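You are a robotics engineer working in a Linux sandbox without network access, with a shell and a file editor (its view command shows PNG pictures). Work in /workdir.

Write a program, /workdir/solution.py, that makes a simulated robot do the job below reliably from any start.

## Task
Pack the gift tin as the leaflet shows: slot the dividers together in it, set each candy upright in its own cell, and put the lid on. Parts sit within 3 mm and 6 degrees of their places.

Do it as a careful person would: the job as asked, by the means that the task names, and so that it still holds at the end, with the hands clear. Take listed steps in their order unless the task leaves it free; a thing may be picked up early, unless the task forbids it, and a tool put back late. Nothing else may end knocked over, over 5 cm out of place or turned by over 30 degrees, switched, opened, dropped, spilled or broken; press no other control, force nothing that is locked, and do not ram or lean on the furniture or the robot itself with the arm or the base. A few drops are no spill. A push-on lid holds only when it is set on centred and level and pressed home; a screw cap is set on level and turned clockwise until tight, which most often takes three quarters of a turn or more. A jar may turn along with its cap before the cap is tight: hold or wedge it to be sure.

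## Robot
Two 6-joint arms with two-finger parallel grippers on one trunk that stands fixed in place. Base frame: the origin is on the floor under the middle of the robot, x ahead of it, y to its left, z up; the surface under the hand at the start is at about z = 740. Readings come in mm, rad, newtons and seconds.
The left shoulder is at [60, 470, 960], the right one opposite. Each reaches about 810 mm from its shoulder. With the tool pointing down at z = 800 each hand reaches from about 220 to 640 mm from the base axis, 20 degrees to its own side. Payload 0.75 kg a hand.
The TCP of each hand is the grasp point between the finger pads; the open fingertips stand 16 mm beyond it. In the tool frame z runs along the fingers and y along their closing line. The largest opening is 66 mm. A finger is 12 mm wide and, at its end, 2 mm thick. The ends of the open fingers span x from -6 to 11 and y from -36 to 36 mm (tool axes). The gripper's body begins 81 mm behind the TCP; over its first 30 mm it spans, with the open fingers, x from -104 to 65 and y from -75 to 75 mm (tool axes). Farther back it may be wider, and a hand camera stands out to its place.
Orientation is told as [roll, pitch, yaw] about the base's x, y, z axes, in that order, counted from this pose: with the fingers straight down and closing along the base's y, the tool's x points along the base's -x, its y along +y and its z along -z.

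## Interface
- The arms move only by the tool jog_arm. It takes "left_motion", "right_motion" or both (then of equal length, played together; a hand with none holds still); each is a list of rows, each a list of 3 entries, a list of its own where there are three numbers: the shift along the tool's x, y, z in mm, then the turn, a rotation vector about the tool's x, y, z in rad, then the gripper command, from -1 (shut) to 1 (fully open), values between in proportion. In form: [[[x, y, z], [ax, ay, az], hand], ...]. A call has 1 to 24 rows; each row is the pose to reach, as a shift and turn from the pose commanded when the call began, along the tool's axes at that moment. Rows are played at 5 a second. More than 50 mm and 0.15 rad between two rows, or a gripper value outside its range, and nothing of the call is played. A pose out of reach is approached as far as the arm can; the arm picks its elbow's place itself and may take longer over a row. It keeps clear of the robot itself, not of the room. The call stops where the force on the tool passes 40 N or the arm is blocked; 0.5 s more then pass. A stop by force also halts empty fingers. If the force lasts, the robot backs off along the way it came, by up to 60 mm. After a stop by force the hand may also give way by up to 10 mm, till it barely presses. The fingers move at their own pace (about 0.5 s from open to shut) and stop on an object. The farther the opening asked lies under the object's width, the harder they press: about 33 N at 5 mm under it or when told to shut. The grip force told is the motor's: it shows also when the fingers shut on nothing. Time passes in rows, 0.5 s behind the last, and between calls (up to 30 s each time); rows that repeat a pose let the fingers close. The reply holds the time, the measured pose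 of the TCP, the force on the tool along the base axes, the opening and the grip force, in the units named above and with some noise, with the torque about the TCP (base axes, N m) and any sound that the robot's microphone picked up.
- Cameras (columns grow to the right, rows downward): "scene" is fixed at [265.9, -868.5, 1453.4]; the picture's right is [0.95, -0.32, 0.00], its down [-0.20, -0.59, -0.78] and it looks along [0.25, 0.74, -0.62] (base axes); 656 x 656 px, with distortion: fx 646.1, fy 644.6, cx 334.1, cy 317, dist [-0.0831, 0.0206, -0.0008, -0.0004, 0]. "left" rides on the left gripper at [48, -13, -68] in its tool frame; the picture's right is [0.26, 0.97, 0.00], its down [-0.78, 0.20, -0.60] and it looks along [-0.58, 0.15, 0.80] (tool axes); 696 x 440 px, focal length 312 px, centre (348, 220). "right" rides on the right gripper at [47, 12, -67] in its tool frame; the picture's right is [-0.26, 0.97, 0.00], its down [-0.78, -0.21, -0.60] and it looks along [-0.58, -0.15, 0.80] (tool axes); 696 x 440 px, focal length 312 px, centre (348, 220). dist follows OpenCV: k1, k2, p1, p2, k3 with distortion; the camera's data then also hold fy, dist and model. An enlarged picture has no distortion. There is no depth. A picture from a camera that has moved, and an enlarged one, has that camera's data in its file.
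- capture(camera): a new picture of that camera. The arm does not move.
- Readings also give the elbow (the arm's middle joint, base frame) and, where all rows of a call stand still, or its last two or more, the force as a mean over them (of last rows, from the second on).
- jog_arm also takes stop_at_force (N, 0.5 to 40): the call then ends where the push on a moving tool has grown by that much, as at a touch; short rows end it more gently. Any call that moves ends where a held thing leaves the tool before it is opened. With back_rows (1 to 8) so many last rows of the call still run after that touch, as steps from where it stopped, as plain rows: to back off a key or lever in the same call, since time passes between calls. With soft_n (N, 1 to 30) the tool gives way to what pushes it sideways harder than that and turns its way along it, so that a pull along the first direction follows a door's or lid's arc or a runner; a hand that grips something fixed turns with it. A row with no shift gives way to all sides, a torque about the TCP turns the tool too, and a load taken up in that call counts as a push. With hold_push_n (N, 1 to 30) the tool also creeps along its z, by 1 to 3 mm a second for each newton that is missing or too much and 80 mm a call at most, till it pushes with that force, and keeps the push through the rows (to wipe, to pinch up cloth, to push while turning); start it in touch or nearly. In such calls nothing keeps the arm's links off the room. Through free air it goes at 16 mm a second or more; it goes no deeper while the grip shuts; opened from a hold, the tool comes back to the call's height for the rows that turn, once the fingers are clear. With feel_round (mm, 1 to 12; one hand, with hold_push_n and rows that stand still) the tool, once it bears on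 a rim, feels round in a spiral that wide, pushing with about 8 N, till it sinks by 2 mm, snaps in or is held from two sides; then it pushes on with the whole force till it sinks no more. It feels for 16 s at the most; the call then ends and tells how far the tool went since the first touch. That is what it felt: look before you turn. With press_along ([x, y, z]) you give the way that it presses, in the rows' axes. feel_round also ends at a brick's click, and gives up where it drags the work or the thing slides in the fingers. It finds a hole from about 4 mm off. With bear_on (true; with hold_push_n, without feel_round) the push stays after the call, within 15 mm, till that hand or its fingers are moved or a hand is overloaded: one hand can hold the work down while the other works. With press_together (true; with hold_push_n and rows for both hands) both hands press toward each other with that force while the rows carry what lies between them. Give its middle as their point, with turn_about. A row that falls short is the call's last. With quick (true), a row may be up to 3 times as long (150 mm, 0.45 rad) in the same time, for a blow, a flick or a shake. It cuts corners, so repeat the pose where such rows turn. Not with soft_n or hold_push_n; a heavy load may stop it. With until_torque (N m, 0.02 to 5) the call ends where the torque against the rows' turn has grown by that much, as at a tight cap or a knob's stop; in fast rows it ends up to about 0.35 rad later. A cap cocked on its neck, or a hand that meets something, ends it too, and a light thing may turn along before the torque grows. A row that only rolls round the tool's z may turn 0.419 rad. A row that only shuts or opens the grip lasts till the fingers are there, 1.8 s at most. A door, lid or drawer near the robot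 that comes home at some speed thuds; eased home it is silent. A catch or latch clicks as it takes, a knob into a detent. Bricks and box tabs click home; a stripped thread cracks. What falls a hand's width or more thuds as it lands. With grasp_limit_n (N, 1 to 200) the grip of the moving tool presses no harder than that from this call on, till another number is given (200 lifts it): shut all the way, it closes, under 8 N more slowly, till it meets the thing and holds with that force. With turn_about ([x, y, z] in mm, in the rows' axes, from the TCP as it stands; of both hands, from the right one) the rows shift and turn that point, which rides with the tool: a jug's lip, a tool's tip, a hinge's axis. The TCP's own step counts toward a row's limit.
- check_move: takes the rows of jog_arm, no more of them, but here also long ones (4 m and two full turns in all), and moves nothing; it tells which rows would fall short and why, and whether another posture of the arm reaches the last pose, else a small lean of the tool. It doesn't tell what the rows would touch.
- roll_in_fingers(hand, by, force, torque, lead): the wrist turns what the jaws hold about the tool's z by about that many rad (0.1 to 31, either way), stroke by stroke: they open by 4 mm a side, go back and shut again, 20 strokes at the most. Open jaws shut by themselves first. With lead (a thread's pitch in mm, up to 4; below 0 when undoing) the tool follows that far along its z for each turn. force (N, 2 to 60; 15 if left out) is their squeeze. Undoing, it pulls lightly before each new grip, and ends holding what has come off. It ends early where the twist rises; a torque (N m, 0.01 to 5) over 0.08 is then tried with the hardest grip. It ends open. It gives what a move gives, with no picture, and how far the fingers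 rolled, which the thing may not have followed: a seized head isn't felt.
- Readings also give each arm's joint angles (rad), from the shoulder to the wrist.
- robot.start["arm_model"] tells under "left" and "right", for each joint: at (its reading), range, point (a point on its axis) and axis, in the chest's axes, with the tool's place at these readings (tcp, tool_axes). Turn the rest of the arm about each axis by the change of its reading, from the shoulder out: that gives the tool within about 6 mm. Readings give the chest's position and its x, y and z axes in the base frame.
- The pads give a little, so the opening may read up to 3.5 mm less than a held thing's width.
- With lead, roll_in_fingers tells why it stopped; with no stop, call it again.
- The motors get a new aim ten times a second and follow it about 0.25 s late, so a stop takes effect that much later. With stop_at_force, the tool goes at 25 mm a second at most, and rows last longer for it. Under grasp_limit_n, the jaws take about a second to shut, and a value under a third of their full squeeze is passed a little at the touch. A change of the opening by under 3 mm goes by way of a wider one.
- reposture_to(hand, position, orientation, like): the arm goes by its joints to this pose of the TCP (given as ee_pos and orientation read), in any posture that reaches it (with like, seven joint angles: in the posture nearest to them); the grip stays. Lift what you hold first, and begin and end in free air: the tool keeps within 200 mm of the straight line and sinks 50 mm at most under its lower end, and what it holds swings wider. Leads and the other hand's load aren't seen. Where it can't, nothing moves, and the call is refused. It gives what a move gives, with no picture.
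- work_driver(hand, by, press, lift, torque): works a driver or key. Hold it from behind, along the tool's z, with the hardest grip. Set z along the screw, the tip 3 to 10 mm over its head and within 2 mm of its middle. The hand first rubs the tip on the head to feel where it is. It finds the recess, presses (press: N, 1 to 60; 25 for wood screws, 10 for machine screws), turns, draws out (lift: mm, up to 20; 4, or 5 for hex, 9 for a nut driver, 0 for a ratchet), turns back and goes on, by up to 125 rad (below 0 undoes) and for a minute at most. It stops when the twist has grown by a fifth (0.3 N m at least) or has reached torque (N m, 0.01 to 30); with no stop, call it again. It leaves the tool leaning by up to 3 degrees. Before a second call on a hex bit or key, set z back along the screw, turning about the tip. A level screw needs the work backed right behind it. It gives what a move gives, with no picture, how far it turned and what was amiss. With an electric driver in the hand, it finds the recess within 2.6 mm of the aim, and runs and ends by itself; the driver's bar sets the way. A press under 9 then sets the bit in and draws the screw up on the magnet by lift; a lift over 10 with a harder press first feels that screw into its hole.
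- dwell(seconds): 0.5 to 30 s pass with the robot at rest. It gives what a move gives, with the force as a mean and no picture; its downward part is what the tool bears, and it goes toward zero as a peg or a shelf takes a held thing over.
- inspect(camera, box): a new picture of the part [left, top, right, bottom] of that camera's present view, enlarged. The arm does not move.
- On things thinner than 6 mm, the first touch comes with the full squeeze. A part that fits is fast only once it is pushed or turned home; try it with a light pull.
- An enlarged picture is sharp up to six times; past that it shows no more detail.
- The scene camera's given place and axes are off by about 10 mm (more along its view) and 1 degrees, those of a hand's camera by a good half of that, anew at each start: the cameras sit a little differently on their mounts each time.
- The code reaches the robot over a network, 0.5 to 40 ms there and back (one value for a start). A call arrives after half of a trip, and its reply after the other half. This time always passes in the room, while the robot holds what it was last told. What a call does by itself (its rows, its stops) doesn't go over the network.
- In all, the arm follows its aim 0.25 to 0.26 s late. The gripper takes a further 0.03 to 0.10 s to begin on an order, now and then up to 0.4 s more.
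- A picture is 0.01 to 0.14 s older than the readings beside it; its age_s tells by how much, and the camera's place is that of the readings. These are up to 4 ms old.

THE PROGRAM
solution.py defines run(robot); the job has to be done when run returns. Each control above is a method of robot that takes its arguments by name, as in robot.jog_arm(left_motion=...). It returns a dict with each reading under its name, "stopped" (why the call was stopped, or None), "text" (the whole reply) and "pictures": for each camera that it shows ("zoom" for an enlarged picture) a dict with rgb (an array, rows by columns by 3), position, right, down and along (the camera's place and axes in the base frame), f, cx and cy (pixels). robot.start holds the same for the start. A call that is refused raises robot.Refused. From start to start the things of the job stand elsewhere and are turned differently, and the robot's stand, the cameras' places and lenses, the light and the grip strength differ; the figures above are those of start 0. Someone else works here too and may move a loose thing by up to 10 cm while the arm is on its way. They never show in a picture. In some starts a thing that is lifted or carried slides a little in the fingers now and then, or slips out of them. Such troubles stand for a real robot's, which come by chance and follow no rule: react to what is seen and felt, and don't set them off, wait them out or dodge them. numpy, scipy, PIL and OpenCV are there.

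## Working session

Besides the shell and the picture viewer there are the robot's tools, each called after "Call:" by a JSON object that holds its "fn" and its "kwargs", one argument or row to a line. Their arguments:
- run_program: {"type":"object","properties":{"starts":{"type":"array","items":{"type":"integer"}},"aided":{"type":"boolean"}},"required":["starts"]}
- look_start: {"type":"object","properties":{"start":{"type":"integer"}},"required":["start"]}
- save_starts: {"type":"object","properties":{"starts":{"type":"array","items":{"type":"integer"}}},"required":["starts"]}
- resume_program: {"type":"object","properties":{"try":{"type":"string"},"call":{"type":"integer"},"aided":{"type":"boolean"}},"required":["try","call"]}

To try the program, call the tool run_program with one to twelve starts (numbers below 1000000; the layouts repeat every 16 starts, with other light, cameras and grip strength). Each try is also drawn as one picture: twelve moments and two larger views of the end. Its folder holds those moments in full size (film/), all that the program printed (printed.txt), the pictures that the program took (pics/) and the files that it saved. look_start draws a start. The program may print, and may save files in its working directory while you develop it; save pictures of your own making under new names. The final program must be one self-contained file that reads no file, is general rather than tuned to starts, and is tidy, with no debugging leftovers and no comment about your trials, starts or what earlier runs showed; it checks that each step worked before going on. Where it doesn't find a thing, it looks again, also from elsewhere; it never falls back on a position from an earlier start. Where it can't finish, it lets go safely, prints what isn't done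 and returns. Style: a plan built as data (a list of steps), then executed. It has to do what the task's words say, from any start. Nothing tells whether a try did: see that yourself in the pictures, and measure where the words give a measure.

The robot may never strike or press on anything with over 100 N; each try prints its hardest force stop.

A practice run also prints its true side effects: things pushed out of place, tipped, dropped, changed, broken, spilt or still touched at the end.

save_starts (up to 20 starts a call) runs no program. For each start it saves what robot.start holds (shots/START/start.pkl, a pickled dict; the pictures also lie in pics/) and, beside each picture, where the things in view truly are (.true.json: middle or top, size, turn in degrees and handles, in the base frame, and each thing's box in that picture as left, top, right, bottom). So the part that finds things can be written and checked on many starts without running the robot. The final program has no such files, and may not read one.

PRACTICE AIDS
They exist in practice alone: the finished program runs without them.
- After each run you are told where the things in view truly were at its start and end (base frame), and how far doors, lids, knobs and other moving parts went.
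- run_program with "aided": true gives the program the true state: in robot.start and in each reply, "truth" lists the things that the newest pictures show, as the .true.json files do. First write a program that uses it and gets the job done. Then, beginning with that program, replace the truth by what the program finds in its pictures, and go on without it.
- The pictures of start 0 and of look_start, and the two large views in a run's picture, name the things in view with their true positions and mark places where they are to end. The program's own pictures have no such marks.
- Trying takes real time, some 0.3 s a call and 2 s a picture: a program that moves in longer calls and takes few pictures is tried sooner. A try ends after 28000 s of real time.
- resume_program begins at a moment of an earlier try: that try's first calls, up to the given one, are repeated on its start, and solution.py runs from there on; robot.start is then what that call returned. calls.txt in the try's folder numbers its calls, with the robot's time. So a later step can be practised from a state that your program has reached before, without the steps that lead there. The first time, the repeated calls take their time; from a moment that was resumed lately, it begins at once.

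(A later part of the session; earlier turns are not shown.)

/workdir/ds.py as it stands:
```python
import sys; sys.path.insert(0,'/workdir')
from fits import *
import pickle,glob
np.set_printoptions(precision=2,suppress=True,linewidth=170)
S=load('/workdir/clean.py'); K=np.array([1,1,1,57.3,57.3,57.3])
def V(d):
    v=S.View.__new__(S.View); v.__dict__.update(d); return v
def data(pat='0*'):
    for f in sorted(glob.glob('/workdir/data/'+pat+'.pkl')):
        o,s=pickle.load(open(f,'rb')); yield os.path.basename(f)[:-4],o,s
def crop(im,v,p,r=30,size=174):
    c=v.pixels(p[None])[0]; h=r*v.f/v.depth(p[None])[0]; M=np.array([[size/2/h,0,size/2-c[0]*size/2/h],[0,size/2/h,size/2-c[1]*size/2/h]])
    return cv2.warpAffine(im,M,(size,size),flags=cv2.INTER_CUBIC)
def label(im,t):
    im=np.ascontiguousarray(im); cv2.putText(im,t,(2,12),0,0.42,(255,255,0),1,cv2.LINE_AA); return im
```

Call:
{"fn": "run_program", "kwargs": {
  "starts": [64,67,68,76,77,78,79,81,82,85,86,88],
  "aided": true
}}

```text
start 64: the program ran to its end; ended at 1182 s after 856 calls; force stops 0; side effects: none; picture: runs/037_start64/film.png
truly, at the start (base frame, mm): gift tin middle [433.0, -62.0, 761.0], turned -175.0 degrees; short divider middle [373.0, 235.0, 756.0], turned 26.0 degrees; long divider middle [391.0, 199.0, 756.0], turned 26.0 degrees; short divider middle [409.0, 163.0, 756.0], turned 26.0 degrees; long divider middle [427.0, 127.0, 756.0], turned 26.0 degrees; pecan praline middle [280.0, -129.0, 755.0], turned 19.0 degrees; divinity candy middle [620.0, -111.0, 755.0], turned 171.0 degrees; pecan praline middle [623.0, -277.0, 755.0], turned 93.0 degrees; foil truffle middle [613.0, -176.0, 755.0], turned 64.0 degrees; pecan praline middle [405.0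, -375.0, 759.0], turned -55.0 degrees; pecan chocolate middle [668.0, -411.0, 755.0], turned 76.0 degrees; divinity candy middle [313.0, -318.0, 755.0], turned -92.0 degrees; pecan praline middle [696.0, -480.0, 755.0], turned 6.0 degrees; window lid middle [630.0, 202.0, 759.0], turned -90.0 degrees; candy tray middle [475.0, -370.0, 744.0], turned -90.0 degrees; divider block middle [400.0, 181.0, 747.0], turned -64.0 degrees
truly, at the end (base frame, mm): gift tin middle [343.0, -31.0, 761.0], turned -174.0 degrees; short divider middle [313.0, -34.0, 753.0], turned -84.0 degrees; long divider middle [345.0, -58.0, 753.0], turned -174.0 degrees; short divider middle [372.0, -29.0, 753.0], turned 96.0 degrees; long divider middle [339.0, -5.0, 753.0], turned -174.0 degrees; pecan praline middle [401.0, -26.0, 758.0], turned -176.0 degrees; divinity candy middle [348.0, -84.0, 758.0], turned 6.0 degrees; pecan chocolate middle [395.0, 27.0, 758.0], turned -177.0 degrees; pecan praline middle [279.0, 16.0, 758.0], turned -175.0 degrees; foil truffle middle [342.0, -30.0, 758.0], turned 159.0 degrees; pecan praline middle [285.0, -38.0, 758.0], turned -176.0 degrees; pecan chocolate middle [290.0, -89.0, 758.0], turned 8.0 degrees; divinity candy middle [337.0, 22.0, 758.0], turned -174.0 degrees; pecan praline middle [406.0, -79.0, 758.0], turned 7.0 degrees; window lid middle [343.0, -31.0, 790.0], turned -174.0 degrees; blue flavor card middle [431.0, 488.0, 766.0], turned -90.0 degrees
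calls 856 pics 163 cpu 34

start 67: the program ran to its end; ended at 1426 s after 1044 calls; force stops 0; side effects: none; picture: runs/037_start67/film.png
truly, at the start (base frame, mm): gift tin middle [532.0, 3.0, 761.0], turned 137.0 degrees; short divider middle [390.0, 320.0, 756.0], turned -14.0 degrees; long divider middle [380.0, 281.0, 756.0], turned -14.0 degrees; short divider middle [371.0, 242.0, 756.0], turned -14.0 degrees; long divider middle [361.0, 204.0, 756.0], turned -14.0 degrees; pecan praline middle [352.0, 70.0, 755.0], turned -96.0 degrees; divinity candy middle [646.0, -228.0, 755.0], turned 29.0 degrees; pecan chocolate middle [374.0, -225.0, 759.0], turned -55.0 degrees; pecan praline middle [296.0, -206.0, 755.0], turned 108.0 degrees; foil truffle middle [454.0, -322.0, 759.0], turned 141.0 degrees; pecan praline middle [566.0, -244.0, 759.0], turned 84.0 degrees; pecan chocolate middle [296.0, 21.0, 755.0], turned -3.0 degrees; divinity candy middle [327.0, -93.0, 755.0], turned 164.0 degrees; pecan praline middle [665.0, -342.0, 755.0], turned -45.0 degrees; window lid middle [675.0, 286.0, 759.0], turned 121.0 degrees; candy tray middle [469.0, -304.0, 744.0], turned -91.0 degrees
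truly, at the end (base frame, mm): gift tin middle [356.0, -2.0, 761.0], turned 107.0 degrees; short divider middle [365.0, -30.0, 753.0], turned -164.0 degrees; long divider middle [382.0, 6.0, 753.0], turned -73.0 degrees; short divider middle [347.0, 27.0, 753.0], turned -164.0 degrees; long divider middle [331.0, -9.0, 753.0], turned -73.0 degrees; pecan praline middle [322.0, -74.0, 758.0], turned -74.0 degrees; divinity candy middle [407.0, 15.0, 758.0], turned 107.0 degrees; pecan chocolate middle [424.0, -41.0, 758.0], turned 108.0 degrees; pecan praline middle [375.0, -59.0, 758.0], turned 107.0 degrees; foil truffle middle [357.0, -1.0, 758.0], turned -53.0 degrees; pecan praline middle [340.0, 55.0, 758.0], turned 106.0 degrees; pecan chocolate middle [288.0, 40.0, 758.0], turned -73.0 degrees; divinity candy middle [304.0, -17.0, 758.0], turned 107.0 degrees; pecan praline middle [391.0, 70.0, 758.0], turned -74.0 degrees; window lid middle [355.0, -2.0, 790.0], turned 107.0 degrees; blue flavor card middle [431.0, 588.0, 766.0], turned -90.0 degrees
calls 1044 pics 174 cpu 42

start 68: the program ran to its end; ended at 1650 s after 1067 calls; force stops 0; side effects: none; picture: runs/037_start68/film.png
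truly, at the start (base frame, mm): gift tin middle [554.0, 30.0, 761.0], turned -177.0 degrees; short divider middle [386.0, 363.0, 756.0], turned 14.0 degrees; long divider middle [396.0, 324.0, 756.0], turned 14.0 degrees; short divider middle [406.0, 285.0, 756.0], turned 14.0 degrees; long divider middle [416.0, 247.0, 756.0], turned 14.0 degrees; pecan praline middle [268.0, 36.0, 755.0], turned -114.0 degrees; divinity candy middle [385.0, -156.0, 759.0], turned 168.0 degrees; pecan chocolate middle [518.0, -383.0, 755.0], turned 81.0 degrees; pecan praline middle [357.0, -304.0, 759.0], turned -11.0 degrees; foil truffle middle [606.0, -116.0, 755.0], turned 112.0 degrees; pecan praline middle [364.0, -30.0, 755.0], turned 149.0 degrees; pecan chocolate middle [524.0, -319.0, 759.0], turned -134.0 degrees; divinity candy middle [481.0, -259.0, 759.0], turned -11.0 degrees; pecan praline middle [370.0, 44.0, 755.0], turned -80.0 degrees; window lid middle [641.0, 313.0, 759.0], turned 172.0 degrees; divider block middle [401.0, 305.0, 747.0], turned -76.0 degrees
truly, at the end (base frame, mm): gift tin middle [360.0, -3.0, 761.0], turned -178.0 degrees; short divider middle [330.0, -4.0, 753.0], turned -88.0 degrees; long divider middle [360.0, -29.0, 753.0], turned -178.0 degrees; short divider middle [389.0, -2.0, 753.0], turned 92.0 degrees; long divider middle [358.0, 24.0, 753.0], turned 2.0 degrees; pecan praline middle [418.0, -1.0, 758.0], turned 4.0 degrees; divinity candy middle [385.0, -156.0, 759.0], turned 168.0 degrees; pecan chocolate middle [518.0, -383.0, 755.0], turned 81.0 degrees; pecan praline middle [421.0, -54.0, 758.0], turned 5.0 degrees; foil truffle middle [606.0, -116.0, 755.0], turned 112.0 degrees; pecan praline middle [300.0,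 -6.0, 758.0], turned 1.0 degrees; pecan chocolate middle [417.0, 50.0, 758.0], turned 2.0 degrees; divinity candy middle [481.0, -259.0, 759.0], turned -12.0 degrees; pecan praline middle [299.0, 47.0, 758.0], turned -178.0 degrees; window lid middle [641.0, 313.0, 759.0], turned 172.0 degrees; blue flavor card middle [381.0, 638.0, 766.0], turned -90.0 degrees
pack chocolate 1 1: the fingers met something on the way to the chocolate
pack chocolate 1 1: the fingers met something on the way to the chocolate
pack chocolate 1 1: the fingers met something on the way to the chocolate
pack chocolate 1 1: the fingers met something on the way to the chocolate
pack chocolate 1 1: the chocolate is not where it was
NOT DONE pack chocolate 1 1
calls 1067 pics 274 cpu 71

start 76: the program ran to its end; ended at 1474 s after 1074 calls; force stops 0; side effects: none; picture: runs/037_start76/film.png
truly, at the start (base frame, mm): gift tin middle [547.0, 132.0, 761.0], turned -86.0 degrees; short divider middle [418.0, 416.0, 756.0], turned -11.0 degrees; long divider middle [410.0, 377.0, 756.0], turned -11.0 degrees; short divider middle [403.0, 337.0, 756.0], turned -11.0 degrees; long divider middle [395.0, 298.0, 756.0], turned -11.0 degrees; pecan praline middle [297.0, -177.0, 755.0], turned 169.0 degrees; divinity candy middle [321.0, -98.0, 755.0], turned 2.0 degrees; pecan chocolate middle [352.0, 66.0, 755.0], turned 50.0 degrees; pecan praline middle [551.0, -8.0, 755.0], turned 16.0 degrees; foil truffle middle [658.0, -251.0, 755.0], turned -148.0 degrees; pecan praline middle [314.0, -31.0, 755.0], turned -95.0 degrees; pecan chocolate middle [416.0, 81.0, 755.0], turned 165.0 degrees; divinity candy middle [316.0, -308.0, 755.0], turned 141.0 degrees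; pecan praline middle [442.0, -142.0, 759.0], turned -130.0 degrees; window lid middle [689.0, 352.0, 759.0], turned 91.0 degrees; candy tray middle [475.0, -170.0, 744.0], turned -90.0 degrees
truly, at the end (base frame, mm): gift tin middle [344.0, 44.0, 761.0], turned -87.0 degrees; short divider middle [345.0, 14.0, 753.0], turned -177.0 degrees; long divider middle [371.0, 45.0, 753.0], turned 93.0 degrees; short divider middle [343.0, 73.0, 753.0], turned -177.0 degrees; long divider middle [318.0, 42.0, 753.0], turned 93.0 degrees; pecan praline middle [342.0, 103.0, 758.0], turned 93.0 degrees; divinity candy middle [292.0, 42.0, 758.0], turned -87.0 degrees; pecan chocolate middle [289.0, 100.0, 758.0], turned -87.0 degrees; pecan praline middle [395.0, 106.0, 758.0], turned 91.0 degrees; foil truffle middle [344.0, 46.0, 758.0], turned -53.0 degrees; pecan praline middle [347.0, -15.0, 758.0], turned 94.0 degrees; pecan chocolate middle [401.0, -11.0, 758.0], turned 93.0 degrees; divinity candy middle [396.0, 47.0, 758.0], turned -89.0 degrees; pecan praline middle [294.0, -17.0, 758.0], turned 92.0 degrees; window lid middle [344.0, 44.0, 790.0], turned 93.0 degrees; divider block middle [407.0, 358.0, 747.0], turned -101.0 degrees
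calls 1074 pics 178 cpu 42

start 77: the program ran to its end; ended at 1438 s after 1026 calls; force stops 0; side effects: none; picture: runs/037_start77/film.png
truly, at the start (base frame, mm): gift tin middle [415.0, 40.0, 761.0], turned -136.0 degrees; short divider middle [390.0, 330.0, 756.0], turned -2.0 degrees; long divider middle [389.0, 290.0, 756.0], turned -2.0 degrees; short divider middle [387.0, 250.0, 756.0], turned -2.0 degrees; long divider middle [386.0, 210.0, 756.0], turned -2.0 degrees; pecan praline middle [292.0, -255.0, 755.0], turned -29.0 degrees; divinity candy middle [657.0, -193.0, 755.0], turned 66.0 degrees; pecan chocolate middle [621.0, -78.0, 755.0], turned 102.0 degrees; pecan praline middle [479.0, -422.0, 755.0], turned 32.0 degrees; foil truffle middle [655.0, -295.0, 755.0], turned 57.0 degrees; pecan praline middle [296.0, -123.0, 755.0], turned -41.0 degrees; pecan chocolate middle [541.0, -197.0, 759.0], turned 71.0 degrees; divinity candy middle [386.0, -428.0, 755.0], turned 48.0 degrees; pecan praline middle [660.0, -359.0, 755.0], turned -72.0 degrees; window lid middle [655.0, 314.0, 759.0], turned 60.0 degrees; candy tray middle [477.0, -260.0, 744.0], turned -91.0 degrees
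truly, at the end (base frame, mm): gift tin middle [355.0, -1.0, 761.0], turned -107.0 degrees; short divider middle [347.0, -29.0, 753.0], turned -16.0 degrees; long divider middle [381.0, -9.0, 753.0], turned 73.0 degrees; short divider middle [364.0, 26.0, 753.0], turned 164.0 degrees; long divider middle [330.0, 6.0, 753.0], turned 74.0 degrees; pecan praline middle [338.0, -57.0, 758.0], turned 74.0 degrees; divinity candy middle [406.0, -18.0, 758.0], turned 73.0 degrees; pecan chocolate middle [389.0, -73.0, 758.0], turned 75.0 degrees; pecan praline middle [287.0, -42.0, 758.0], turned 74.0 degrees; foil truffle middle [356.0, 0.0, 758.0], turned -168.0 degrees; pecan praline middle [371.0, 54.0, 758.0], turned -106.0 degrees; pecan chocolate middle [322.0, 70.0, 758.0], turned 73.0 degrees; divinity candy middle [303.0, 13.0, 758.0], turned -106.0 degrees; pecan praline middle [423.0, 39.0, 758.0], turned -107.0 degrees; window lid middle [355.0, -1.0, 790.0], turned 74.0 degrees; green flavor card middle [527.0, 588.0, 766.0], turned -90.0 degrees
pack praline -1 0: the praline is not where it was
calls 1026 pics 203 cpu 43

start 78: the program ran to its end; ended at 1327 s after 946 calls; force stops 0; side effects: none; picture: runs/037_start78/film.png
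truly, at the start (base frame, mm): gift tin middle [615.0, 142.0, 761.0], turned -89.0 degrees; short divider middle [356.0, 304.0, 756.0], turned 18.0 degrees; long divider middle [368.0, 266.0, 756.0], turned 18.0 degrees; short divider middle [381.0, 228.0, 756.0], turned 18.0 degrees; long divider middle [394.0, 190.0, 756.0], turned 18.0 degrees; pecan praline middle [328.0, -205.0, 755.0], turned -4.0 degrees; divinity candy middle [412.0, 53.0, 755.0], turned 82.0 degrees; pecan chocolate middle [679.0, -317.0, 755.0], turned -37.0 degrees; pecan praline middle [496.0, -301.0, 759.0], turned 13.0 degrees; foil truffle middle [383.0, -30.0, 755.0], turned -30.0 degrees; pecan praline middle [546.0, -374.0, 755.0], turned 117.0 degrees; pecan chocolate middle [615.0, -9.0, 755.0], turned 72.0 degrees; divinity candy middle [489.0, -174.0, 759.0], turned -1.0 degrees; pecan praline middle [286.0, -70.0, 755.0], turned 84.0 degrees; window lid middle [601.0, 393.0, 759.0], turned 88.0 degrees; candy tray middle [475.0, -220.0, 744.0], turned -90.0 degrees
truly, at the end (base frame, mm): gift tin middle [352.0, 6.0, 761.0], turned -89.0 degrees; short divider middle [353.0, -25.0, 753.0], turned -178.0 degrees; long divider middle [379.0, 6.0, 753.0], turned 91.0 degrees; short divider middle [352.0, 35.0, 753.0], turned -178.0 degrees; long divider middle [326.0, 4.0, 753.0], turned 91.0 degrees; pecan praline middle [404.0, 65.0, 758.0], turned -88.0 degrees; divinity candy middle [299.0, 3.0, 758.0], turned -88.0 degrees; pecan chocolate middle [298.0, 62.0, 758.0], turned 92.0 degrees; pecan praline middle [353.0, -53.0, 758.0], turned -88.0 degrees; foil truffle middle [352.0, 5.0, 758.0], turned -1.0 degrees; pecan praline middle [301.0, -54.0, 758.0], turned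 -89.0 degrees; pecan chocolate middle [407.0, -51.0, 758.0], turned 92.0 degrees; divinity candy middle [405.0, 7.0, 758.0], turned -88.0 degrees; pecan praline middle [351.0, 64.0, 758.0], turned -89.0 degrees; window lid middle [352.0, 6.0, 790.0], turned 91.0 degrees; blue flavor card middle [431.0, 638.0, 766.0], turned -90.0 degrees
calls 946 pics 167 cpu 41

start 79: the program ran to its end; ended at 1519 s after 1078 calls; force stops 0; side effects: none; picture: runs/037_start79/film.png
truly, at the start (base frame, mm): gift tin middle [487.0, 121.0, 761.0], turned 0.0 degrees; short divider middle [374.0, 432.0, 756.0], turned -9.0 degrees; long divider middle [367.0, 393.0, 756.0], turned -9.0 degrees; short divider middle [361.0, 353.0, 756.0], turned -9.0 degrees; long divider middle [354.0, 314.0, 756.0], turned -9.0 degrees; pecan praline middle [295.0, -174.0, 755.0], turned -59.0 degrees; divinity candy middle [622.0, -196.0, 755.0], turned 90.0 degrees; pecan chocolate middle [522.0, -105.0, 759.0], turned 136.0 degrees; pecan praline middle [610.0, -325.0, 755.0], turned 44.0 degrees; foil truffle middle [287.0, -13.0, 755.0], turned 42.0 degrees; pecan praline middle [372.0, -322.0, 755.0], turned -162.0 degrees; pecan chocolate middle [305.0, 109.0, 755.0], turned -177.0 degrees; divinity candy middle [637.0, 119.0, 755.0], turned 69.0 degrees; pecan praline middle [627.0, 49.0, 755.0], turned -21.0 degrees; window lid middle [647.0, 397.0, 759.0], turned -9.0 degrees; divider block middle [364.0, 373.0, 747.0], turned -99.0 degrees
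truly, at the end (base frame, mm): gift tin middle [337.0, 49.0, 761.0], turned -1.0 degrees; short divider middle [307.0, 49.0, 753.0], turned -91.0 degrees; long divider middle [336.0, 22.0, 753.0], turned -1.0 degrees; short divider middle [366.0, 48.0, 753.0], turned 89.0 degrees; long divider middle [337.0, 75.0, 753.0], turned -1.0 degrees; pecan praline middle [278.0, 49.0, 758.0], turned 179.0 degrees; divinity candy middle [338.0, 102.0, 758.0], turned 179.0 degrees; pecan chocolate middle [397.0, 101.0, 758.0], turned -180.0 degrees; pecan praline middle [279.0, 103.0, 758.0], turned 177.0 degrees; foil truffle middle [337.0, 49.0, 758.0], turned -47.0 degrees; pecan praline middle [396.0, 50.0, 758.0], turned -1.0 degrees; pecan chocolate middle [278.0, -3.0, 758.0], turned 179.0 degrees; divinity candy middle [336.0, -5.0, 758.0], turned 179.0 degrees; pecan praline middle [396.0, -6.0, 758.0], turned -2.0 degrees; window lid middle [337.0, 49.0, 790.0], turned 179.0 degrees; divider block middle [364.0, 374.0, 747.0], turned -100.0 degrees
calls 1078 pics 178 cpu 44

start 81: the program ran to its end; ended at 1242 s after 896 calls; force stops 0; side effects: none; picture: runs/037_start81/film.png
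truly, at the start (base frame, mm): gift tin middle [548.0, -97.0, 761.0], turned 2.0 degrees; short divider middle [389.0, 190.0, 756.0], turned 1.0 degrees; long divider middle [389.0, 150.0, 756.0], turned 1.0 degrees; short divider middle [390.0, 110.0, 756.0], turned 1.0 degrees; long divider middle [390.0, 70.0, 756.0], turned 1.0 degrees; pecan praline middle [410.0, -527.0, 755.0], turned -57.0 degrees; divinity candy middle [651.0, -259.0, 755.0], turned -4.0 degrees; pecan chocolate middle [305.0, -311.0, 755.0], turned 38.0 degrees; pecan praline middle [300.0, -238.0, 755.0], turned 129.0 degrees; foil truffle middle [587.0, -224.0, 755.0], turned 85.0 degrees; pecan praline middle [344.0, -40.0, 755.0], turned 148.0 degrees; pecan chocolate middle [517.0, -324.0, 759.0], turned -121.0 degrees; divinity candy middle [435.0, -317.0, 759.0], turned 166.0 degrees; pecan praline middle [529.0, -447.0, 759.0], turned -48.0 degrees; window lid middle [664.0, 194.0, 759.0], turned 143.0 degrees; divider block middle [390.0, 130.0, 747.0], turned -89.0 degrees
truly, at the end (base frame, mm): gift tin middle [351.0, -54.0, 761.0], turned 3.0 degrees; short divider middle [380.0, -53.0, 753.0], turned 94.0 degrees; long divider middle [349.0, -28.0, 753.0], turned 3.0 degrees; short divider middle [322.0, -56.0, 753.0], turned -86.0 degrees; long divider middle [353.0, -81.0, 753.0], turned 3.0 degrees; pecan praline middle [293.0, -58.0, 758.0], turned 7.0 degrees; divinity candy middle [347.0, 0.0, 758.0], turned 2.0 degrees; pecan chocolate middle [406.0, 3.0, 758.0], turned 4.0 degrees; pecan praline middle [291.0, -4.0, 758.0], turned 3.0 degrees; foil truffle middle [351.0, -55.0, 758.0], turned -4.0 degrees; pecan praline middle [413.0, -104.0, 758.0], turned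 -178.0 degrees; pecan chocolate middle [295.0, -111.0, 758.0], turned -177.0 degrees; divinity candy middle [354.0, -107.0, 758.0], turned 2.0 degrees; pecan praline middle [408.0, -51.0, 758.0], turned -174.0 degrees; window lid middle [351.0, -55.0, 790.0], turned -177.0 degrees; sign post middle [433.0, 552.0, 788.0], turned -90.0 degrees
calls 896 pics 166 cpu 38

start 82: the program ran to its end; ended at 1510 s after 1049 calls; force stops 0; side effects: none; picture: runs/037_start82/film.png
truly, at the start (base frame, mm): gift tin middle [392.0, -86.0, 761.0], turned 18.0 degrees; short divider middle [373.0, 211.0, 756.0], turned 5.0 degrees; long divider middle [377.0, 171.0, 756.0], turned 5.0 degrees; short divider middle [381.0, 131.0, 756.0], turned 5.0 degrees; long divider middle [384.0, 91.0, 756.0], turned 5.0 degrees; pecan praline middle [454.0, -222.0, 755.0], turned 0.0 degrees; divinity candy middle [615.0, -273.0, 755.0], turned -50.0 degrees; pecan chocolate middle [608.0, -72.0, 755.0], turned 155.0 degrees; pecan praline middle [395.0, -377.0, 759.0], turned 92.0 degrees; foil truffle middle [681.0, -291.0, 755.0], turned 152.0 degrees; pecan praline middle [596.0, -434.0, 755.0], turned -165.0 degrees; pecan chocolate middle [602.0, -185.0, 755.0], turned 75.0 degrees; divinity candy middle [666.0, -153.0, 755.0], turned -120.0 degrees; pecan praline middle [420.0, -458.0, 759.0], turned 146.0 degrees; window lid middle [610.0, 182.0, 759.0], turned -89.0 degrees; divider block middle [379.0, 151.0, 747.0], turned -85.0 degrees
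truly, at the end (base frame, mm): gift tin middle [356.0, -30.0, 761.0], turned 7.0 degrees; short divider middle [328.0, -33.0, 753.0], turned -82.0 degrees; long divider middle [361.0, -56.0, 753.0], turned -172.0 degrees; short divider middle [386.0, -26.0, 753.0], turned 98.0 degrees; long divider middle [354.0, -3.0, 753.0], turned -173.0 degrees; pecan praline middle [421.0, -75.0, 758.0], turned 6.0 degrees; divinity candy middle [350.0, 24.0, 758.0], turned 7.0 degrees; pecan chocolate middle [306.0, -92.0, 758.0], turned -172.0 degrees; pecan praline middle [415.0, -23.0, 758.0], turned 6.0 degrees; foil truffle middle [357.0, -29.0, 758.0], turned -111.0 degrees; pecan praline middle [291.0, 16.0, 758.0], turned 7.0 degrees; pecan chocolate middle [409.0, 30.0, 758.0], turned -173.0 degrees; divinity candy middle [363.0, -83.0, 758.0], turned 7.0 degrees; pecan praline middle [299.0, -37.0, 758.0], turned -173.0 degrees; window lid middle [357.0, -29.0, 790.0], turned -173.0 degrees; end board middle [475.0, 602.0, 812.0], turned -90.0 degrees
pack praline -1 1: the praline is not where it was
calls 1049 pics 211 cpu 49

start 85: the program ran to its end; ended at 1514 s after 1019 calls; force stops 0; side effects: none; picture: runs/037_start85/film.png
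truly, at the start (base frame, mm): gift tin middle [494.0, 68.0, 761.0], turned -93.0 degrees; short divider middle [395.0, 380.0, 756.0], turned -6.0 degrees; long divider middle [391.0, 340.0, 756.0], turned -6.0 degrees; short divider middle [387.0, 300.0, 756.0], turned -6.0 degrees; long divider middle [383.0, 261.0, 756.0], turned -6.0 degrees; pecan praline middle [555.0, -110.0, 759.0], turned -41.0 degrees; divinity candy middle [621.0, 66.0, 755.0], turned -156.0 degrees; pecan chocolate middle [346.0, 123.0, 755.0], turned -93.0 degrees; pecan praline middle [371.0, 181.0, 755.0], turned -3.0 degrees; foil truffle middle [389.0, -173.0, 755.0], turned -92.0 degrees; pecan praline middle [376.0, -88.0, 755.0], turned 98.0 degrees; pecan chocolate middle [314.0, -121.0, 755.0], turned 41.0 degrees; divinity candy middle [561.0, -202.0, 759.0], turned -167.0 degrees; pecan praline middle [287.0, -3.0, 755.0], turned -138.0 degrees; window lid middle [633.0, 359.0, 759.0], turned -79.0 degrees; divider block middle [389.0, 320.0, 747.0], turned -96.0 degrees
truly, at the end (base frame, mm): gift tin middle [347.0, 7.0, 761.0], turned -93.0 degrees; short divider middle [346.0, -23.0, 753.0], turned 177.0 degrees; long divider middle [374.0, 5.0, 753.0], turned 87.0 degrees; short divider middle [348.0, 35.0, 753.0], turned 178.0 degrees; long divider middle [321.0, 7.0, 753.0], turned 87.0 degrees; pecan praline middle [402.0, 63.0, 758.0], turned -93.0 degrees; divinity candy middle [400.0, 4.0, 758.0], turned -92.0 degrees; pecan chocolate middle [297.0, 68.0, 758.0], turned 88.0 degrees; pecan praline middle [349.0, 65.0, 758.0], turned 88.0 degrees; foil truffle middle [347.0, 6.0, 758.0], turned -67.0 degrees; pecan praline middle [291.0, -49.0, 758.0],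 turned 87.0 degrees; pecan chocolate middle [397.0, -53.0, 758.0], turned -91.0 degrees; divinity candy middle [294.0, 9.0, 758.0], turned -90.0 degrees; pecan praline middle [344.0, -52.0, 758.0], turned -93.0 degrees; window lid middle [347.0, 7.0, 790.0], turned -92.0 degrees; blue flavor card middle [431.0, 688.0, 766.0], turned -90.0 degrees
pack chocolate -1 -1: the chocolate is not where it was
calls 1019 pics 201 cpu 51

start 86: the program ran to its end; ended at 1571 s after 1013 calls; force stops 0; side effects: none; picture: runs/037_start86/film.png
truly, at the start (base frame, mm): gift tin middle [568.0, -16.0, 761.0], turned 3.0 degrees; short divider middle [358.0, 262.0, 756.0], turned 5.0 degrees; long divider middle [362.0, 222.0, 756.0], turned 5.0 degrees; short divider middle [366.0, 182.0, 756.0], turned 5.0 degrees; long divider middle [369.0, 142.0, 756.0], turned 5.0 degrees; pecan praline middle [569.0, -278.0, 759.0], turned 140.0 degrees; divinity candy middle [648.0, -179.0, 755.0], turned -144.0 degrees; pecan chocolate middle [399.0, -356.0, 759.0], turned -26.0 degrees; pecan praline middle [387.0, 51.0, 755.0], turned -113.0 degrees; foil truffle middle [640.0, -409.0, 755.0], turned 129.0 degrees; pecan praline middle [288.0, -200.0, 755.0], turned 109.0 degrees; pecan chocolate middle [340.0, -87.0, 755.0], turned 158.0 degrees; divinity candy middle [307.0, -373.0, 755.0], turned -144.0 degrees; pecan praline middle [567.0, -363.0, 759.0], turned 179.0 degrees; window lid middle [657.0, 317.0, 759.0], turned 35.0 degrees; divider block middle [364.0, 202.0, 747.0], turned -85.0 degrees
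truly, at the end (base frame, mm): gift tin middle [360.0, -2.0, 761.0], turned 4.0 degrees; short divider middle [330.0, -4.0, 753.0], turned -86.0 degrees; long divider middle [362.0, -29.0, 753.0], turned -175.0 degrees; short divider middle [389.0, 1.0, 753.0], turned 95.0 degrees; long divider middle [358.0, 25.0, 753.0], turned 4.0 degrees; pecan praline middle [418.0, 2.0, 758.0], turned -176.0 degrees; divinity candy middle [648.0, -179.0, 755.0], turned -144.0 degrees; pecan chocolate middle [417.0, 53.0, 758.0], turned -176.0 degrees; pecan praline middle [298.0, 47.0, 758.0], turned 4.0 degrees; foil truffle middle [640.0, -409.0, 755.0], turned 129.0 degrees; pecan praline middle [422.0, -50.0, 758.0], turned -176.0 degrees; divinity candy middle [307.0, -373.0, 755.0], turned -144.0 degrees; pecan praline middle [301.0, -6.0, 758.0], turned -176.0 degrees; window lid middle [657.0, 317.0, 759.0], turned 35.0 degrees; blue flavor card middle [431.0, 588.0, 766.0], turned -90.0 degrees; sign post middle [433.0, 652.0, 788.0], turned -90.0 degrees
pack chocolate 1 1: the chocolate is not where it was
pack chocolate 1 1: the fingers met something on the way to the chocolate
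pack chocolate 1 1: the fingers met something on the way to the chocolate
pack chocolate 1 1: the fingers met something on the way to the chocolate
pack chocolate 1 1: the fingers met something on the way to the chocolate
NOT DONE pack chocolate 1 1
calls 1013 pics 265 cpu 62

start 88: the program ran to its end; ended at 1428 s after 1006 calls; force stops 0; side effects: none; picture: runs/037_start88/film.png
truly, at the start (base frame, mm): gift tin middle [512.0, 24.0, 761.0], turned 178.0 degrees; short divider middle [380.0, 344.0, 756.0], turned 17.0 degrees; long divider middle [392.0, 305.0, 756.0], turned 17.0 degrees; short divider middle [403.0, 267.0, 756.0], turned 17.0 degrees; long divider middle [415.0, 229.0, 756.0], turned 17.0 degrees; pecan praline middle [661.0, -226.0, 755.0], turned 167.0 degrees; divinity candy middle [295.0, -381.0, 755.0], turned -134.0 degrees; pecan chocolate middle [293.0, 73.0, 755.0], turned 152.0 degrees; pecan praline middle [363.0, 58.0, 755.0], turned -62.0 degrees; foil truffle middle [539.0, -178.0, 759.0], turned -97.0 degrees; pecan praline middle [345.0, -98.0, 755.0], turned -136.0 degrees; pecan chocolate middle [290.0, -250.0, 755.0], turned -160.0 degrees; divinity candy middle [669.0, -330.0, 755.0], turned -73.0 degrees; pecan praline middle [599.0, -414.0, 755.0], turned -173.0 degrees; window lid middle [631.0, 304.0, 759.0], turned -102.0 degrees; candy tray middle [475.0, -270.0, 744.0], turned -90.0 degrees
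truly, at the end (base frame, mm): gift tin middle [355.0, -6.0, 761.0], turned 179.0 degrees; short divider middle [326.0, -5.0, 753.0], turned 91.0 degrees; long divider middle [356.0, -32.0, 753.0], turned 179.0 degrees; short divider middle [385.0, -6.0, 753.0], turned 91.0 degrees; long divider middle [355.0, 21.0, 753.0], turned -1.0 degrees; pecan praline middle [414.0, -60.0, 758.0], turned 179.0 degrees; divinity candy middle [356.0, 47.0, 758.0], turned 179.0 degrees; pecan chocolate middle [415.0, 46.0, 758.0], turned -1.0 degrees; pecan praline middle [298.0, 49.0, 758.0], turned -2.0 degrees; foil truffle middle [356.0, -5.0, 758.0], turned -9.0 degrees; pecan praline middle [297.0, -4.0, 758.0], turned 179.0 degrees; pecan chocolate middle [295.0, -57.0, 758.0], turned 176.0 degrees; divinity candy middle [354.0, -59.0, 758.0], turned 179.0 degrees; pecan praline middle [413.0, -8.0, 758.0], turned 179.0 degrees; window lid middle [356.0, -5.0, 790.0], turned 179.0 degrees; blue flavor card middle [431.0, 588.0, 766.0], turned -90.0 degrees
calls 1006 pics 174 cpu 41
```

```bash
cd /workdir; for s in 68 86; do echo "--- $s"; grep -v '~' runs/037_start$s/notes.txt | sed -n '/== pack chocolate 1 1/,$p' | grep -v 'rack\|calib\|confirm\|toppled' | cut -c1-260 | head -42; done
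```

```text
--- 68
[663] == pack chocolate 1 1
[663] transfer right chocolate [ 523.08 -322.27] -> [416.82  49.98] lean -20 [ 1.01  0.98  0.98 -0.13  0.83 -2.72]
[665]    fit chocolate 58 0.97 [ 0.21  0.36  0.   -0.    0.   -2.63]
[674]    gripped chocolate 32.9 [ 1.15  1.37  1.38 -0.36  0.04 -0.45] [ 0.29 -1.54  0.21]
[678]    fit tin 168 0.81 [-0.05 -0.96 -0.95  0.3  -0.05 -0.12]
[680]    fit held 54 0.9 [ 0.03  0.47 -0.   -0.    0.    1.48]
[681]    fit tin 67 0.87 [-0.91 -0.61 -0.4   0.09 -0.08 -0.04]
[681]    hover [ 0.87  0.64  0.39  0.21  0.03 -0.04]
[697]    put chocolate [0.12 0.27 1.95 0.07 0.06 0.03] 1.5
[701]    fit tin 380 0.94 [ 0.27  3.53  0.49  0.28 -0.14  0.84]
[702]    fit chocolate 52 0.87 [-1.06  2.54  0.   -0.    0.    0.55]
[702] TRUE choc[1 1](1.0 -3.4 z18 y0 t0)
[702]    sits chocolate [-0.94  2.81  0.    0.09 -0.08  0.58]
[702] transfer left chocolate [416.48  49.83] -> [415.44  52.61] lean -10 [-0.91  0.96  1.    0.14  1.26  1.2 ]
[707]    fit chocolate 50 0.83 [-1.54 -2.43 -0.   -0.   -0.    0.45]
[712] TROUBLE! Trouble('the fingers met something on the way to the chocolate') False
[791]    stock choc[ 518 -385] divi[ 482 -261] truf[ 606 -119] divi[ 384 -158] 
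[791]    sits chocolate [-0.94  2.81  0.    0.09 -0.08  1.03]
[791] transfer left chocolate [416.15  52.18] -> [415.09  54.95] lean -10 [-0.91  0.95  1.02  0.14  1.24  1.2 ]
[796]    fit chocolate 52 0.87 [-1.9  -1.02  0.   -0.    0.    0.04]
[801] TROUBLE! Trouble('the fingers met something on the way to the chocolate') False
[879]    stock divi[ 482 -261] choc[ 518 -386] truf[ 606 -119] divi[ 384 -159] 
[879]    sits chocolate [-0.94  2.81  0.    0.09 -0.08  1.07]
[879] transfer left chocolate [416.2   51.45] -> [415.15  54.22] lean -10 [-0.91  0.95  1.02  0.14  1.25  1.2 ]
[884]    fit chocolate 49 0.82 [-1.86 -1.04  0.   -0.    0.    0.03]
[889] TROUBLE! Trouble('the fingers met something on the way to the chocolate') False
[967]    stock divi[ 482 -262] choc[ 518 -386] divi[ 385 -157] truf[ 605 -120] 
[967]    sits chocolate [-0.94  2.81  0.    0.09 -0.08  1.1 ]
[967] transfer left chocolate [420.32  50.57] -> [419.29  53.35] lean -10 [-0.91  0.96  0.99  0.14  1.26  1.22]
[972]    fit chocolate 42 0.7 [ 1.17 -0.45  0.    0.    0.    0.38]
[977] TROUBLE! Trouble('the fingers met something on the way to the chocolate') False
[1057]    stock divi[ 482 -262] choc[ 517 -387] truf[ 606 -119] divi[ 384 -159] 
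[1057]    sits chocolate [-0.94  2.81  0.    0.09 -0.08  1.47]
[1057] transfer left chocolate [418.87  48.03] -> [417.85  50.82] lean -10 [-0.91  0.96  0.99  0.14  1.26  1.22]
[1062]    fit chocolate 32 0.53 [-1.31 -2.25  0.   -0.    0.    2.86]
[1062] TROUBLE! Trouble('the chocolate is not where it was') False
[1067] TRUE shor[-1  0](-0.7 0.0 z13 y90 t0) long[ 0 -1](-0.9 0.7 z13 y0 t0) shor[1 0](-0.3 -0.0 z13 y90 t0) long[0 1](-1.1 0.4 z13 y0 t0) pral[1 0](-0.6 -0.0 z18 y2 t0) pral[ 1 -1](0.5 0.2 z18 y3 t0) pral[-1  0](-1.4 -0.9 z18 y-1 t0) choc[1 1](0.1 -2.4 z18 y0
--- 86
[605] == pack chocolate 1 1
[605] transfer right chocolate [ 403.07 -353.29] -> [416.05  54.38] lean -20 [ 1.    0.98  0.98 -0.1   0.84 -2.82]
[608]    fit chocolate 14 0.23 [-16.65  -9.44  -0.    -0.    -0.   -46.1 ]
[608] TROUBLE! Trouble('the chocolate is not where it was') False
[689]    stock truf[ 642 -408] divi[ 650 -178] choc[ 433 -271] choc[ 308 -142] divi[ 308 -373] 
[689] transfer right chocolate [ 433.   -270.93] -> [415.88  53.78] lean -20 [ 0.99  0.99  0.98 -0.1   0.84 -2.83]
[692]    fit chocolate 59 0.98 [ 1.85  1.33  0.    0.   -0.   -2.33]
[701]    gripped chocolate 33.0 [ 0.38 -0.57 -0.39  0.03 -0.33 -0.09] [ 0.58 -0.37  2.25]
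[706]    fit tin 173 0.92 [-0.27 -0.62 -0.53  0.36 -0.36 -0.05]
[708]    fit held 58 0.97 [ 0.32  0.33 -0.   -0.    0.    2.63]
[709]    fit tin 48 0.77 [-0.48 -0.43 -0.06  0.01 -0.01  0.  ]
[709]    hover [ 0.46  0.41 -0.22  0.35 -0.35 -0.  ]
[729]    put chocolate [-0.05 -1.05  4.41  0.06  0.2  -0.08] -0.2
[733]    fit tin 429 0.97 [ 0.16  4.88  0.36  0.2  -0.46  1.52]
[734]    fit chocolate 56 0.93 [-2.62  4.46  0.   -0.    0.   -0.72]
[734] TRUE choc[1 1](2.0 -2.4 z18 y-1 t0)
[734]    sits chocolate [-2.66  3.42  0.    0.01 -0.01 -0.8 ]
[734] transfer left chocolate [416.48  55.79] -> [413.52  58.95] lean -10 [-0.92  0.93  1.06  0.15  1.21  1.12]
[739]    fit chocolate 53 0.88 [-1.39 -1.76 -0.    0.    0.    0.45]
[744] TROUBLE! Trouble('the fingers met something on the way to the chocolate') False
[822]    stock truf[ 643 -408] divi[ 650 -178] choc[ 308 -142] divi[ 309 -373] 
[822]    sits chocolate [-2.66  3.42  0.    0.01 -0.01 -0.35]
[822] transfer left chocolate [419.17  51.55] -> [416.27  54.77] lean -10 [-0.92  0.95  1.02  0.14  1.22  1.15]
[827]    fit chocolate 45 0.75 [ 0.28 -5.67  0.   -0.    0.    0.62]
[832] TROUBLE! Trouble('the fingers met something on the way to the chocolate') False
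[910]    stock truf[ 644 -410] divi[ 651 -179] choc[ 310 -142] divi[ 310 -374] 
[910]    sits chocolate [-2.66  3.42  0.    0.01 -0.01  0.27]
[910] transfer left chocolate [418.83  52.48] -> [415.91  55.69] lean -10 [-0.92  0.94  1.03  0.14  1.22  1.15]
[915]    fit chocolate 52 0.87 [-0.93 -3.8   0.   -0.    0.   -0.34]
[920] TROUBLE! Trouble('the fingers met something on the way to the chocolate') False
[998]    stock truf[ 643 -408] divi[ 651 -178] choc[ 309 -142] divi[ 309 -373] 
[998]    sits chocolate [-2.66  3.42  0.    0.01 -0.01 -0.07]
[998] transfer left chocolate [418.76  53.35] -> [415.83  56.54] lean -10 [-0.92  0.94  1.03  0.14  1.22  1.14]
[1003]    fit chocolate 54 0.9 [-0.91 -2.83  0.   -0.    0.   -0.08]
[1008] TROUBLE! Trouble('the fingers met something on the way to the chocolate') False
[1013] TRUE shor[-1  0](-0.7 0.1 z13 y90 t0) long[ 0 -1](0.1 -0.4 z13 y1 t0) shor[1 0](-0.2 1.0 z13 y91 t0) long[0 1](-0.1 0.4 z13 y0 t0) pral[1 0](-0.5 -0.1 z18 y0 t0) choc[1 1](2.0 -2.4 z18 y0 t0) pral[-1  1](0.2 -0.1 z18 y0 t0) pral[ 1 -1](-0.2 1.1 z18 y0 t
```

```bash
cd /workdir && awk -F'[][]' '$2>=681 && $2<=712' runs/037_start68/notes.txt | cut -c1-130; echo; awk -F'[][]' '$2>=709 && $2<=744' runs/037_start86/notes.txt | cut -c1-130
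```

```text
[681]    fit tin 67 0.87 [-0.91 -0.61 -0.4   0.09 -0.08 -0.04]
[681]    hover [ 0.87  0.64  0.39  0.21  0.03 -0.04]
[682] ~aim [ 2.41  2.24  3.76  0.33 -0.14 -0.11] 
[683] ~aim [ 0.4   2.02  1.24  0.26 -0.41  0.21] 
[683] ~glide [ -0.17   1.19 -48.26   0.26  -0.41   0.21] 0.3
[684] ~glide [ -0.15   1.82 -41.95   0.63  -0.56   0.17] 1.0
[685] ~glide [ -0.65   1.03 -35.13   0.78  -0.67   0.14] 0.6
[686] ~glide [ -1.56  -0.45 -32.     0.38  -0.39   0.19] 1.0
[687] ~glide [ -1.45  -0.44 -30.3    0.47  -0.33   0.17] 1.3
[688] ~glide [ -1.24  -0.92 -24.38   0.39  -0.39   0.25] 1.0
[689] ~glide [ -1.74  -1.89 -21.65  -0.02  -0.19   0.29] 1.0
[690] ~glide [ -1.53  -1.48 -19.53  -0.08  -0.1    0.29] 1.3
[691] ~glide [ -0.4   -0.43 -13.4   -0.08  -0.1    0.29] 2.5
[692] ~glide [-0.18 -0.   -8.28 -0.08 -0.1   0.29] 1.2
[693] ~glide [ 0.33  0.21 -3.88  0.14 -0.23  0.33] 1.4
[694] ~glide [ 0.34  0.32 -1.97  0.14 -0.23  0.21] 2.1
[695] ~glide [ 0.54  0.33 -0.56  0.08 -0.14  0.21] 2.0
[695] ~trim [ 0.54  0.33 -3.06  0.08 -0.14  0.21] 
[697] ~trim [ 0.14  0.24 -1.95  0.07  0.06 -0.03] 
[697]    put chocolate [0.12 0.27 1.95 0.07 0.06 0.03] 1.5
[701]    fit tin 380 0.94 [ 0.27  3.53  0.49  0.28 -0.14  0.84]
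[702]    fit chocolate 52 0.87 [-1.06  2.54  0.   -0.    0.    0.55]
[702] TRUE choc[1 1](1.0 -3.4 z18 y0 t0)
[702]    sits chocolate [-0.94  2.81  0.    0.09 -0.08  0.58]
[702] transfer left chocolate [416.48  49.83] -> [415.44  52.61] lean -10 [-0.91  0.96  1.    0.14  1.26  1.2 ]
[707]    fit chocolate 50 0.83 [-1.54 -2.43 -0.   -0.   -0.    0.45]
[708] ~aim [ 0.62  0.88 -1.84 -0.14  0.17 -0.06] 
[708] ~glide [ -0.03   1.64 -31.84  -0.14   0.17  -0.06] 1.2
[709] ~glide [  0.21   1.22 -26.82  -0.14   0.16  -0.15] 1.3
[710] ~glide [  0.37   1.11 -20.29  -0.14   0.15   0.06] 1.5
[711] ~glide [  0.33   1.09 -14.17  -0.14   0.14   0.08] 1.3
[712] ~touch [  0.17   0.68 -10.24   0.02   0.16   0.2 ] 7.5
[712] TROUBLE! Trouble('the fingers met something on the way to the chocolate') False

[709]    fit tin 48 0.77 [-0.48 -0.43 -0.06  0.01 -0.01  0.  ]
[709]    hover [ 0.46  0.41 -0.22  0.35 -0.35 -0.  ]
[710] ~aim [ 2.28  0.88  1.43  0.32 -0.36 -0.15] 
[710] ~glide [  1.72   0.05 -48.07   0.32  -0.36  -0.15] 1.1
[711] ~glide [  0.92   0.64 -41.13   0.47  -0.46  -0.19] 0.8
[712] ~glide [ -0.46  -0.68 -37.92   0.15   0.01  -0.29] 1.5
[713] ~glide [ -0.55  -0.78 -37.22   0.15   0.01  -0.29] 1.1
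[714] ~glide [ -0.15  -0.09 -34.39   0.15   0.01  -0.3 ] 1.8
[715] ~glide [ -0.74  -0.7  -29.97  -0.     0.03  -0.34] 1.0
[716] ~glide [ -0.03   0.67 -23.22   0.04   0.06  -0.34] 1.0
[717] ~glide [ -0.22   0.86 -16.58   0.12   0.04  -0.32] 1.7
[718] ~glide [ 0.37  1.86 -7.92  0.49 -0.24 -0.29] 1.9
[719] ~glide [ 0.87  2.86 -2.98  0.72 -0.43 -0.28] 1.8
[720] ~glide [ 0.48  2.45 -2.58  0.6  -0.3  -0.16] 1.0
[721] ~glide [-0.01  1.64 -2.89  0.38 -0.19 -0.09] 0.3
[722] ~glide [ 0.49  2.15  0.53  0.6  -0.3  -0.11] 0.7
[722] ~trim [ 0.49  2.15 -1.97  0.6  -0.3  -0.11] 
[724] ~trim [-0.69  0.44 -3.89  0.23 -0.02 -0.03] 
[725] ~trim [-0.57 -0.97 -4.2  -0.15  0.19  0.02] 
[726] ~trim [-0.67 -1.47 -4.19 -0.27  0.16 -0.02] 
[727] ~trim [ 0.4   0.64 -3.18  0.37 -0.19  0.08] 
[728] ~trim [ 0.6   0.85 -3.18  0.44 -0.28  0.08] 
[729] ~trim [ 0.13 -1.07 -4.4   0.04  0.2   0.08] 
[729]    put chocolate [-0.05 -1.05  4.41  0.06  0.2  -0.08] -0.2
[733]    fit tin 429 0.97 [ 0.16  4.88  0.36  0.2  -0.46  1.52]
[734]    fit chocolate 56 0.93 [-2.62  4.46  0.   -0.    0.   -0.72]
[734] TRUE choc[1 1](2.0 -2.4 z18 y-1 t0)
[734]    sits chocolate [-2.66  3.42  0.    0.01 -0.01 -0.8 ]
[734] transfer left chocolate [416.48  55.79] -> [413.52  58.95] lean -10 [-0.92  0.93  1.06  0.15  1.21  1.12]
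[739]    fit chocolate 53 0.88 [-1.39 -1.76 -0.    0.    0.    0.45]
[740] ~aim [ 1.3  -1.71  3.06 -0.32 -0.15 -0.08] 
[740] ~glide [  0.64  -0.96 -26.94  -0.32  -0.15  -0.08] 0.5
[741] ~glide [  1.85  -1.36 -21.73  -0.57  -0.46   0.  ] 0.6
[742] ~glide [  1.68  -0.93 -15.61  -0.56  -0.47  -0.09] 2.4
[743] ~glide [  1.32  -0.21 -10.38  -0.4   -0.44   0.02] 2.1
[744] ~touch [  0.82   0.2  -10.18  -0.37  -0.39   0.01] 5.7
[744] TROUBLE! Trouble('the fingers met something on the way to the chocolate') False
```

```bash
cd /workdir && python place.py 037; cat replay.py | head -50; cat tmp/v2.py
```

```text
112 true err: rms 1.36 pct [1.1 1.7 2.  2.5 3.5] put rms 0.65 trim steps [ 9 18 23 10 14 10 28]
68 629 r pral (1.0, -1.0) lean -10 q3 1.02 true [0.6 1.2 4. ] sits [0.9 1.3 3.5] put [ 0.2 -0.4  1.7  3.9] held [-1.2  0.8] hov [-0.7 -0.7  0.8]
68 663 r choc (1.0, 1.0) lean -20 q3 0.98 true [ 1.  -3.4  0. ] sits [-0.9  2.8  0.6] put [0.1 0.3 1.9 1.5] held [0.  0.5] hov [0.9 0.6 0.4]
76 727 r choc (-1.0, -1.0) lean -20 q3 0.97 true [ 1.8 -0.8  1. ] sits [-2.6  0.8 -0.1] put [ 0.5 -0.2 -0.6 -0.5] held [ 0. -0.] hov [-0.1 -0.5  0.2]
76 946 r pral (-1.0, 0.0) lean 0 q3 1.18 true [-3.4  0.2  8. ] sits [2.6 0.4 8.8] put [-0.  -0.   1.3 -1.1] held [ 0.3 -0. ] hov [0. 0. 0.]
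77 652 r pral (1.0, 0.0) lean -20 q3 1.12 true [-1.7  1.7  1. ] sits [ 1.5 -1.1  0.4] put [ 0.6 -0.1  0.8 -0.3] held [-0.6  0. ] hov [0.5 0.4 0.8]
79 991 l pral (1.0, -1.0) lean 20 q3 1.34 true [ 2.3 -0.6 -1. ] sits [ 1.5 -0.4 -0.8] put [ 0.5  0.   2.8 -1.1] held [0. 0.] hov [0. 0. 0.]
81 427 r pral (-1.0, 1.0) lean -20 q3 1.28 true [-1.7 -2.1 -1. ] sits [ 0.6  1.2 -1.2] put [ 0.2  0.9  3.1 -0.5] held [ 0.  -0.1] hov [-0.9 -0.1 -0.8]
82 965 r choc (-1.0, -1.0) lean -20 q3 1.28 true [ 1.5 -2.1  1. ] sits [ 0.8 -1.9  0.3] put [-0.4 -0.4  3.1 -0.4] held [-0. -0.] hov [0. 0. 0.]
86 689 r choc (1.0, 1.0) lean -20 q3 0.98 true [ 2.  -2.4 -1. ] sits [-2.7  3.4 -0.8] put [-0.1 -1.1  4.4 -0.2] held [0.3 0.3] hov [ 0.5  0.4 -0.2]
88 559 r pral (1.0, 0.0) lean -10 q3 1.06 true [-1.6 -2.  -1. ] sits [-1.3 -1.3 -0.2] put [-0.4  0.3  3.  -1.2] held [-0.1 -0.1] hov [-0.4 -0.5  0.5]
88 874 l choc (-1.0, -1.0) lean -20 q3 1.12 true [ 1.6 -0.7 -3. ] sits [ 1.7 -1.6 -1.6] put [-0.1 -0.3  1.1 -1. ] held [ 0.1 -0.1] hov [0. 0. 0.]
import pickle,glob,numpy as np
from PIL import Image
class Done(BaseException): pass
class Fake:
    replay=True
    class Refused(Exception): pass
    def __init__(s,d,stop=10**9):
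        s.d=d; s.log=pickle.load(open(d+'/log.pkl','rb')); s.i=0; s.stop=stop
        fs=sorted((f for f in glob.glob(d+'/pics/*.png') if not f.split('/')[-1].startswith('000_')),key=lambda f:int(f.split('/')[-1].split('_')[0]))
        s.file=dict(zip([i for i,(n,a,r) in enumerate(s.log) if i and r.get('pictures')],fs))
        s.start=s.get(0)
    def get(s,i):
        r=dict(s.log[i][2])
        if r.get('pictures'):
            r['pictures']={c:dict(p,rgb=np.array(Image.open(s.file[i] if i else f'{s.d}/pics/000_{c}.png').convert('RGB'))) for c,p in r['pictures'].items()}
        return r
    def __getattr__(s,name):
        def call(**k):
            # skips or repeats moves so that the pictures stay in step
            if s.i+1>=min(len(s.log),s.stop): raise Done()
            if name in('capture','inspect'):
                s.i+=1
                while s.log[s.i][0] not in('capture','inspect'):
                    s.i+=1
                    if s.i>=len(s.log): raise Done()
                return s.get(s.i)
            if s.log[s.i+1][0] in('capture','inspect'):
                j=s.i
                while s.log[j][0] in('capture','inspect'): j-=1
                return s.log[j][2]
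            s.i+=1
            return s.get(s.i)
        return call
import sys; sys.path.insert(0,'/workdir')
from ds import *
ims=[]
for a in sys.argv[2:]:
    d,calls=a.split(':'); calls=[int(c) for c in calls.split(',')]
    S,F=replay(glob.glob(f'/workdir/runs/{d}')[0],load(sys.argv[1]),stop=max(calls)+2)
    for c in calls:
        fs=[f for f in F if f[0]==c]
        if not fs: print('no fit at',c); continue
        i,views,g,o,a,r=max(fs,key=lambda f:f[5].matched); ims.append(label(show(S,views[-1],o,r.pose,a[-1][-1] if a else 1),str(c))); print(c,r.matched,round(r.share,2),S.twist(r.pose)*K)
mont(ims,2)
```

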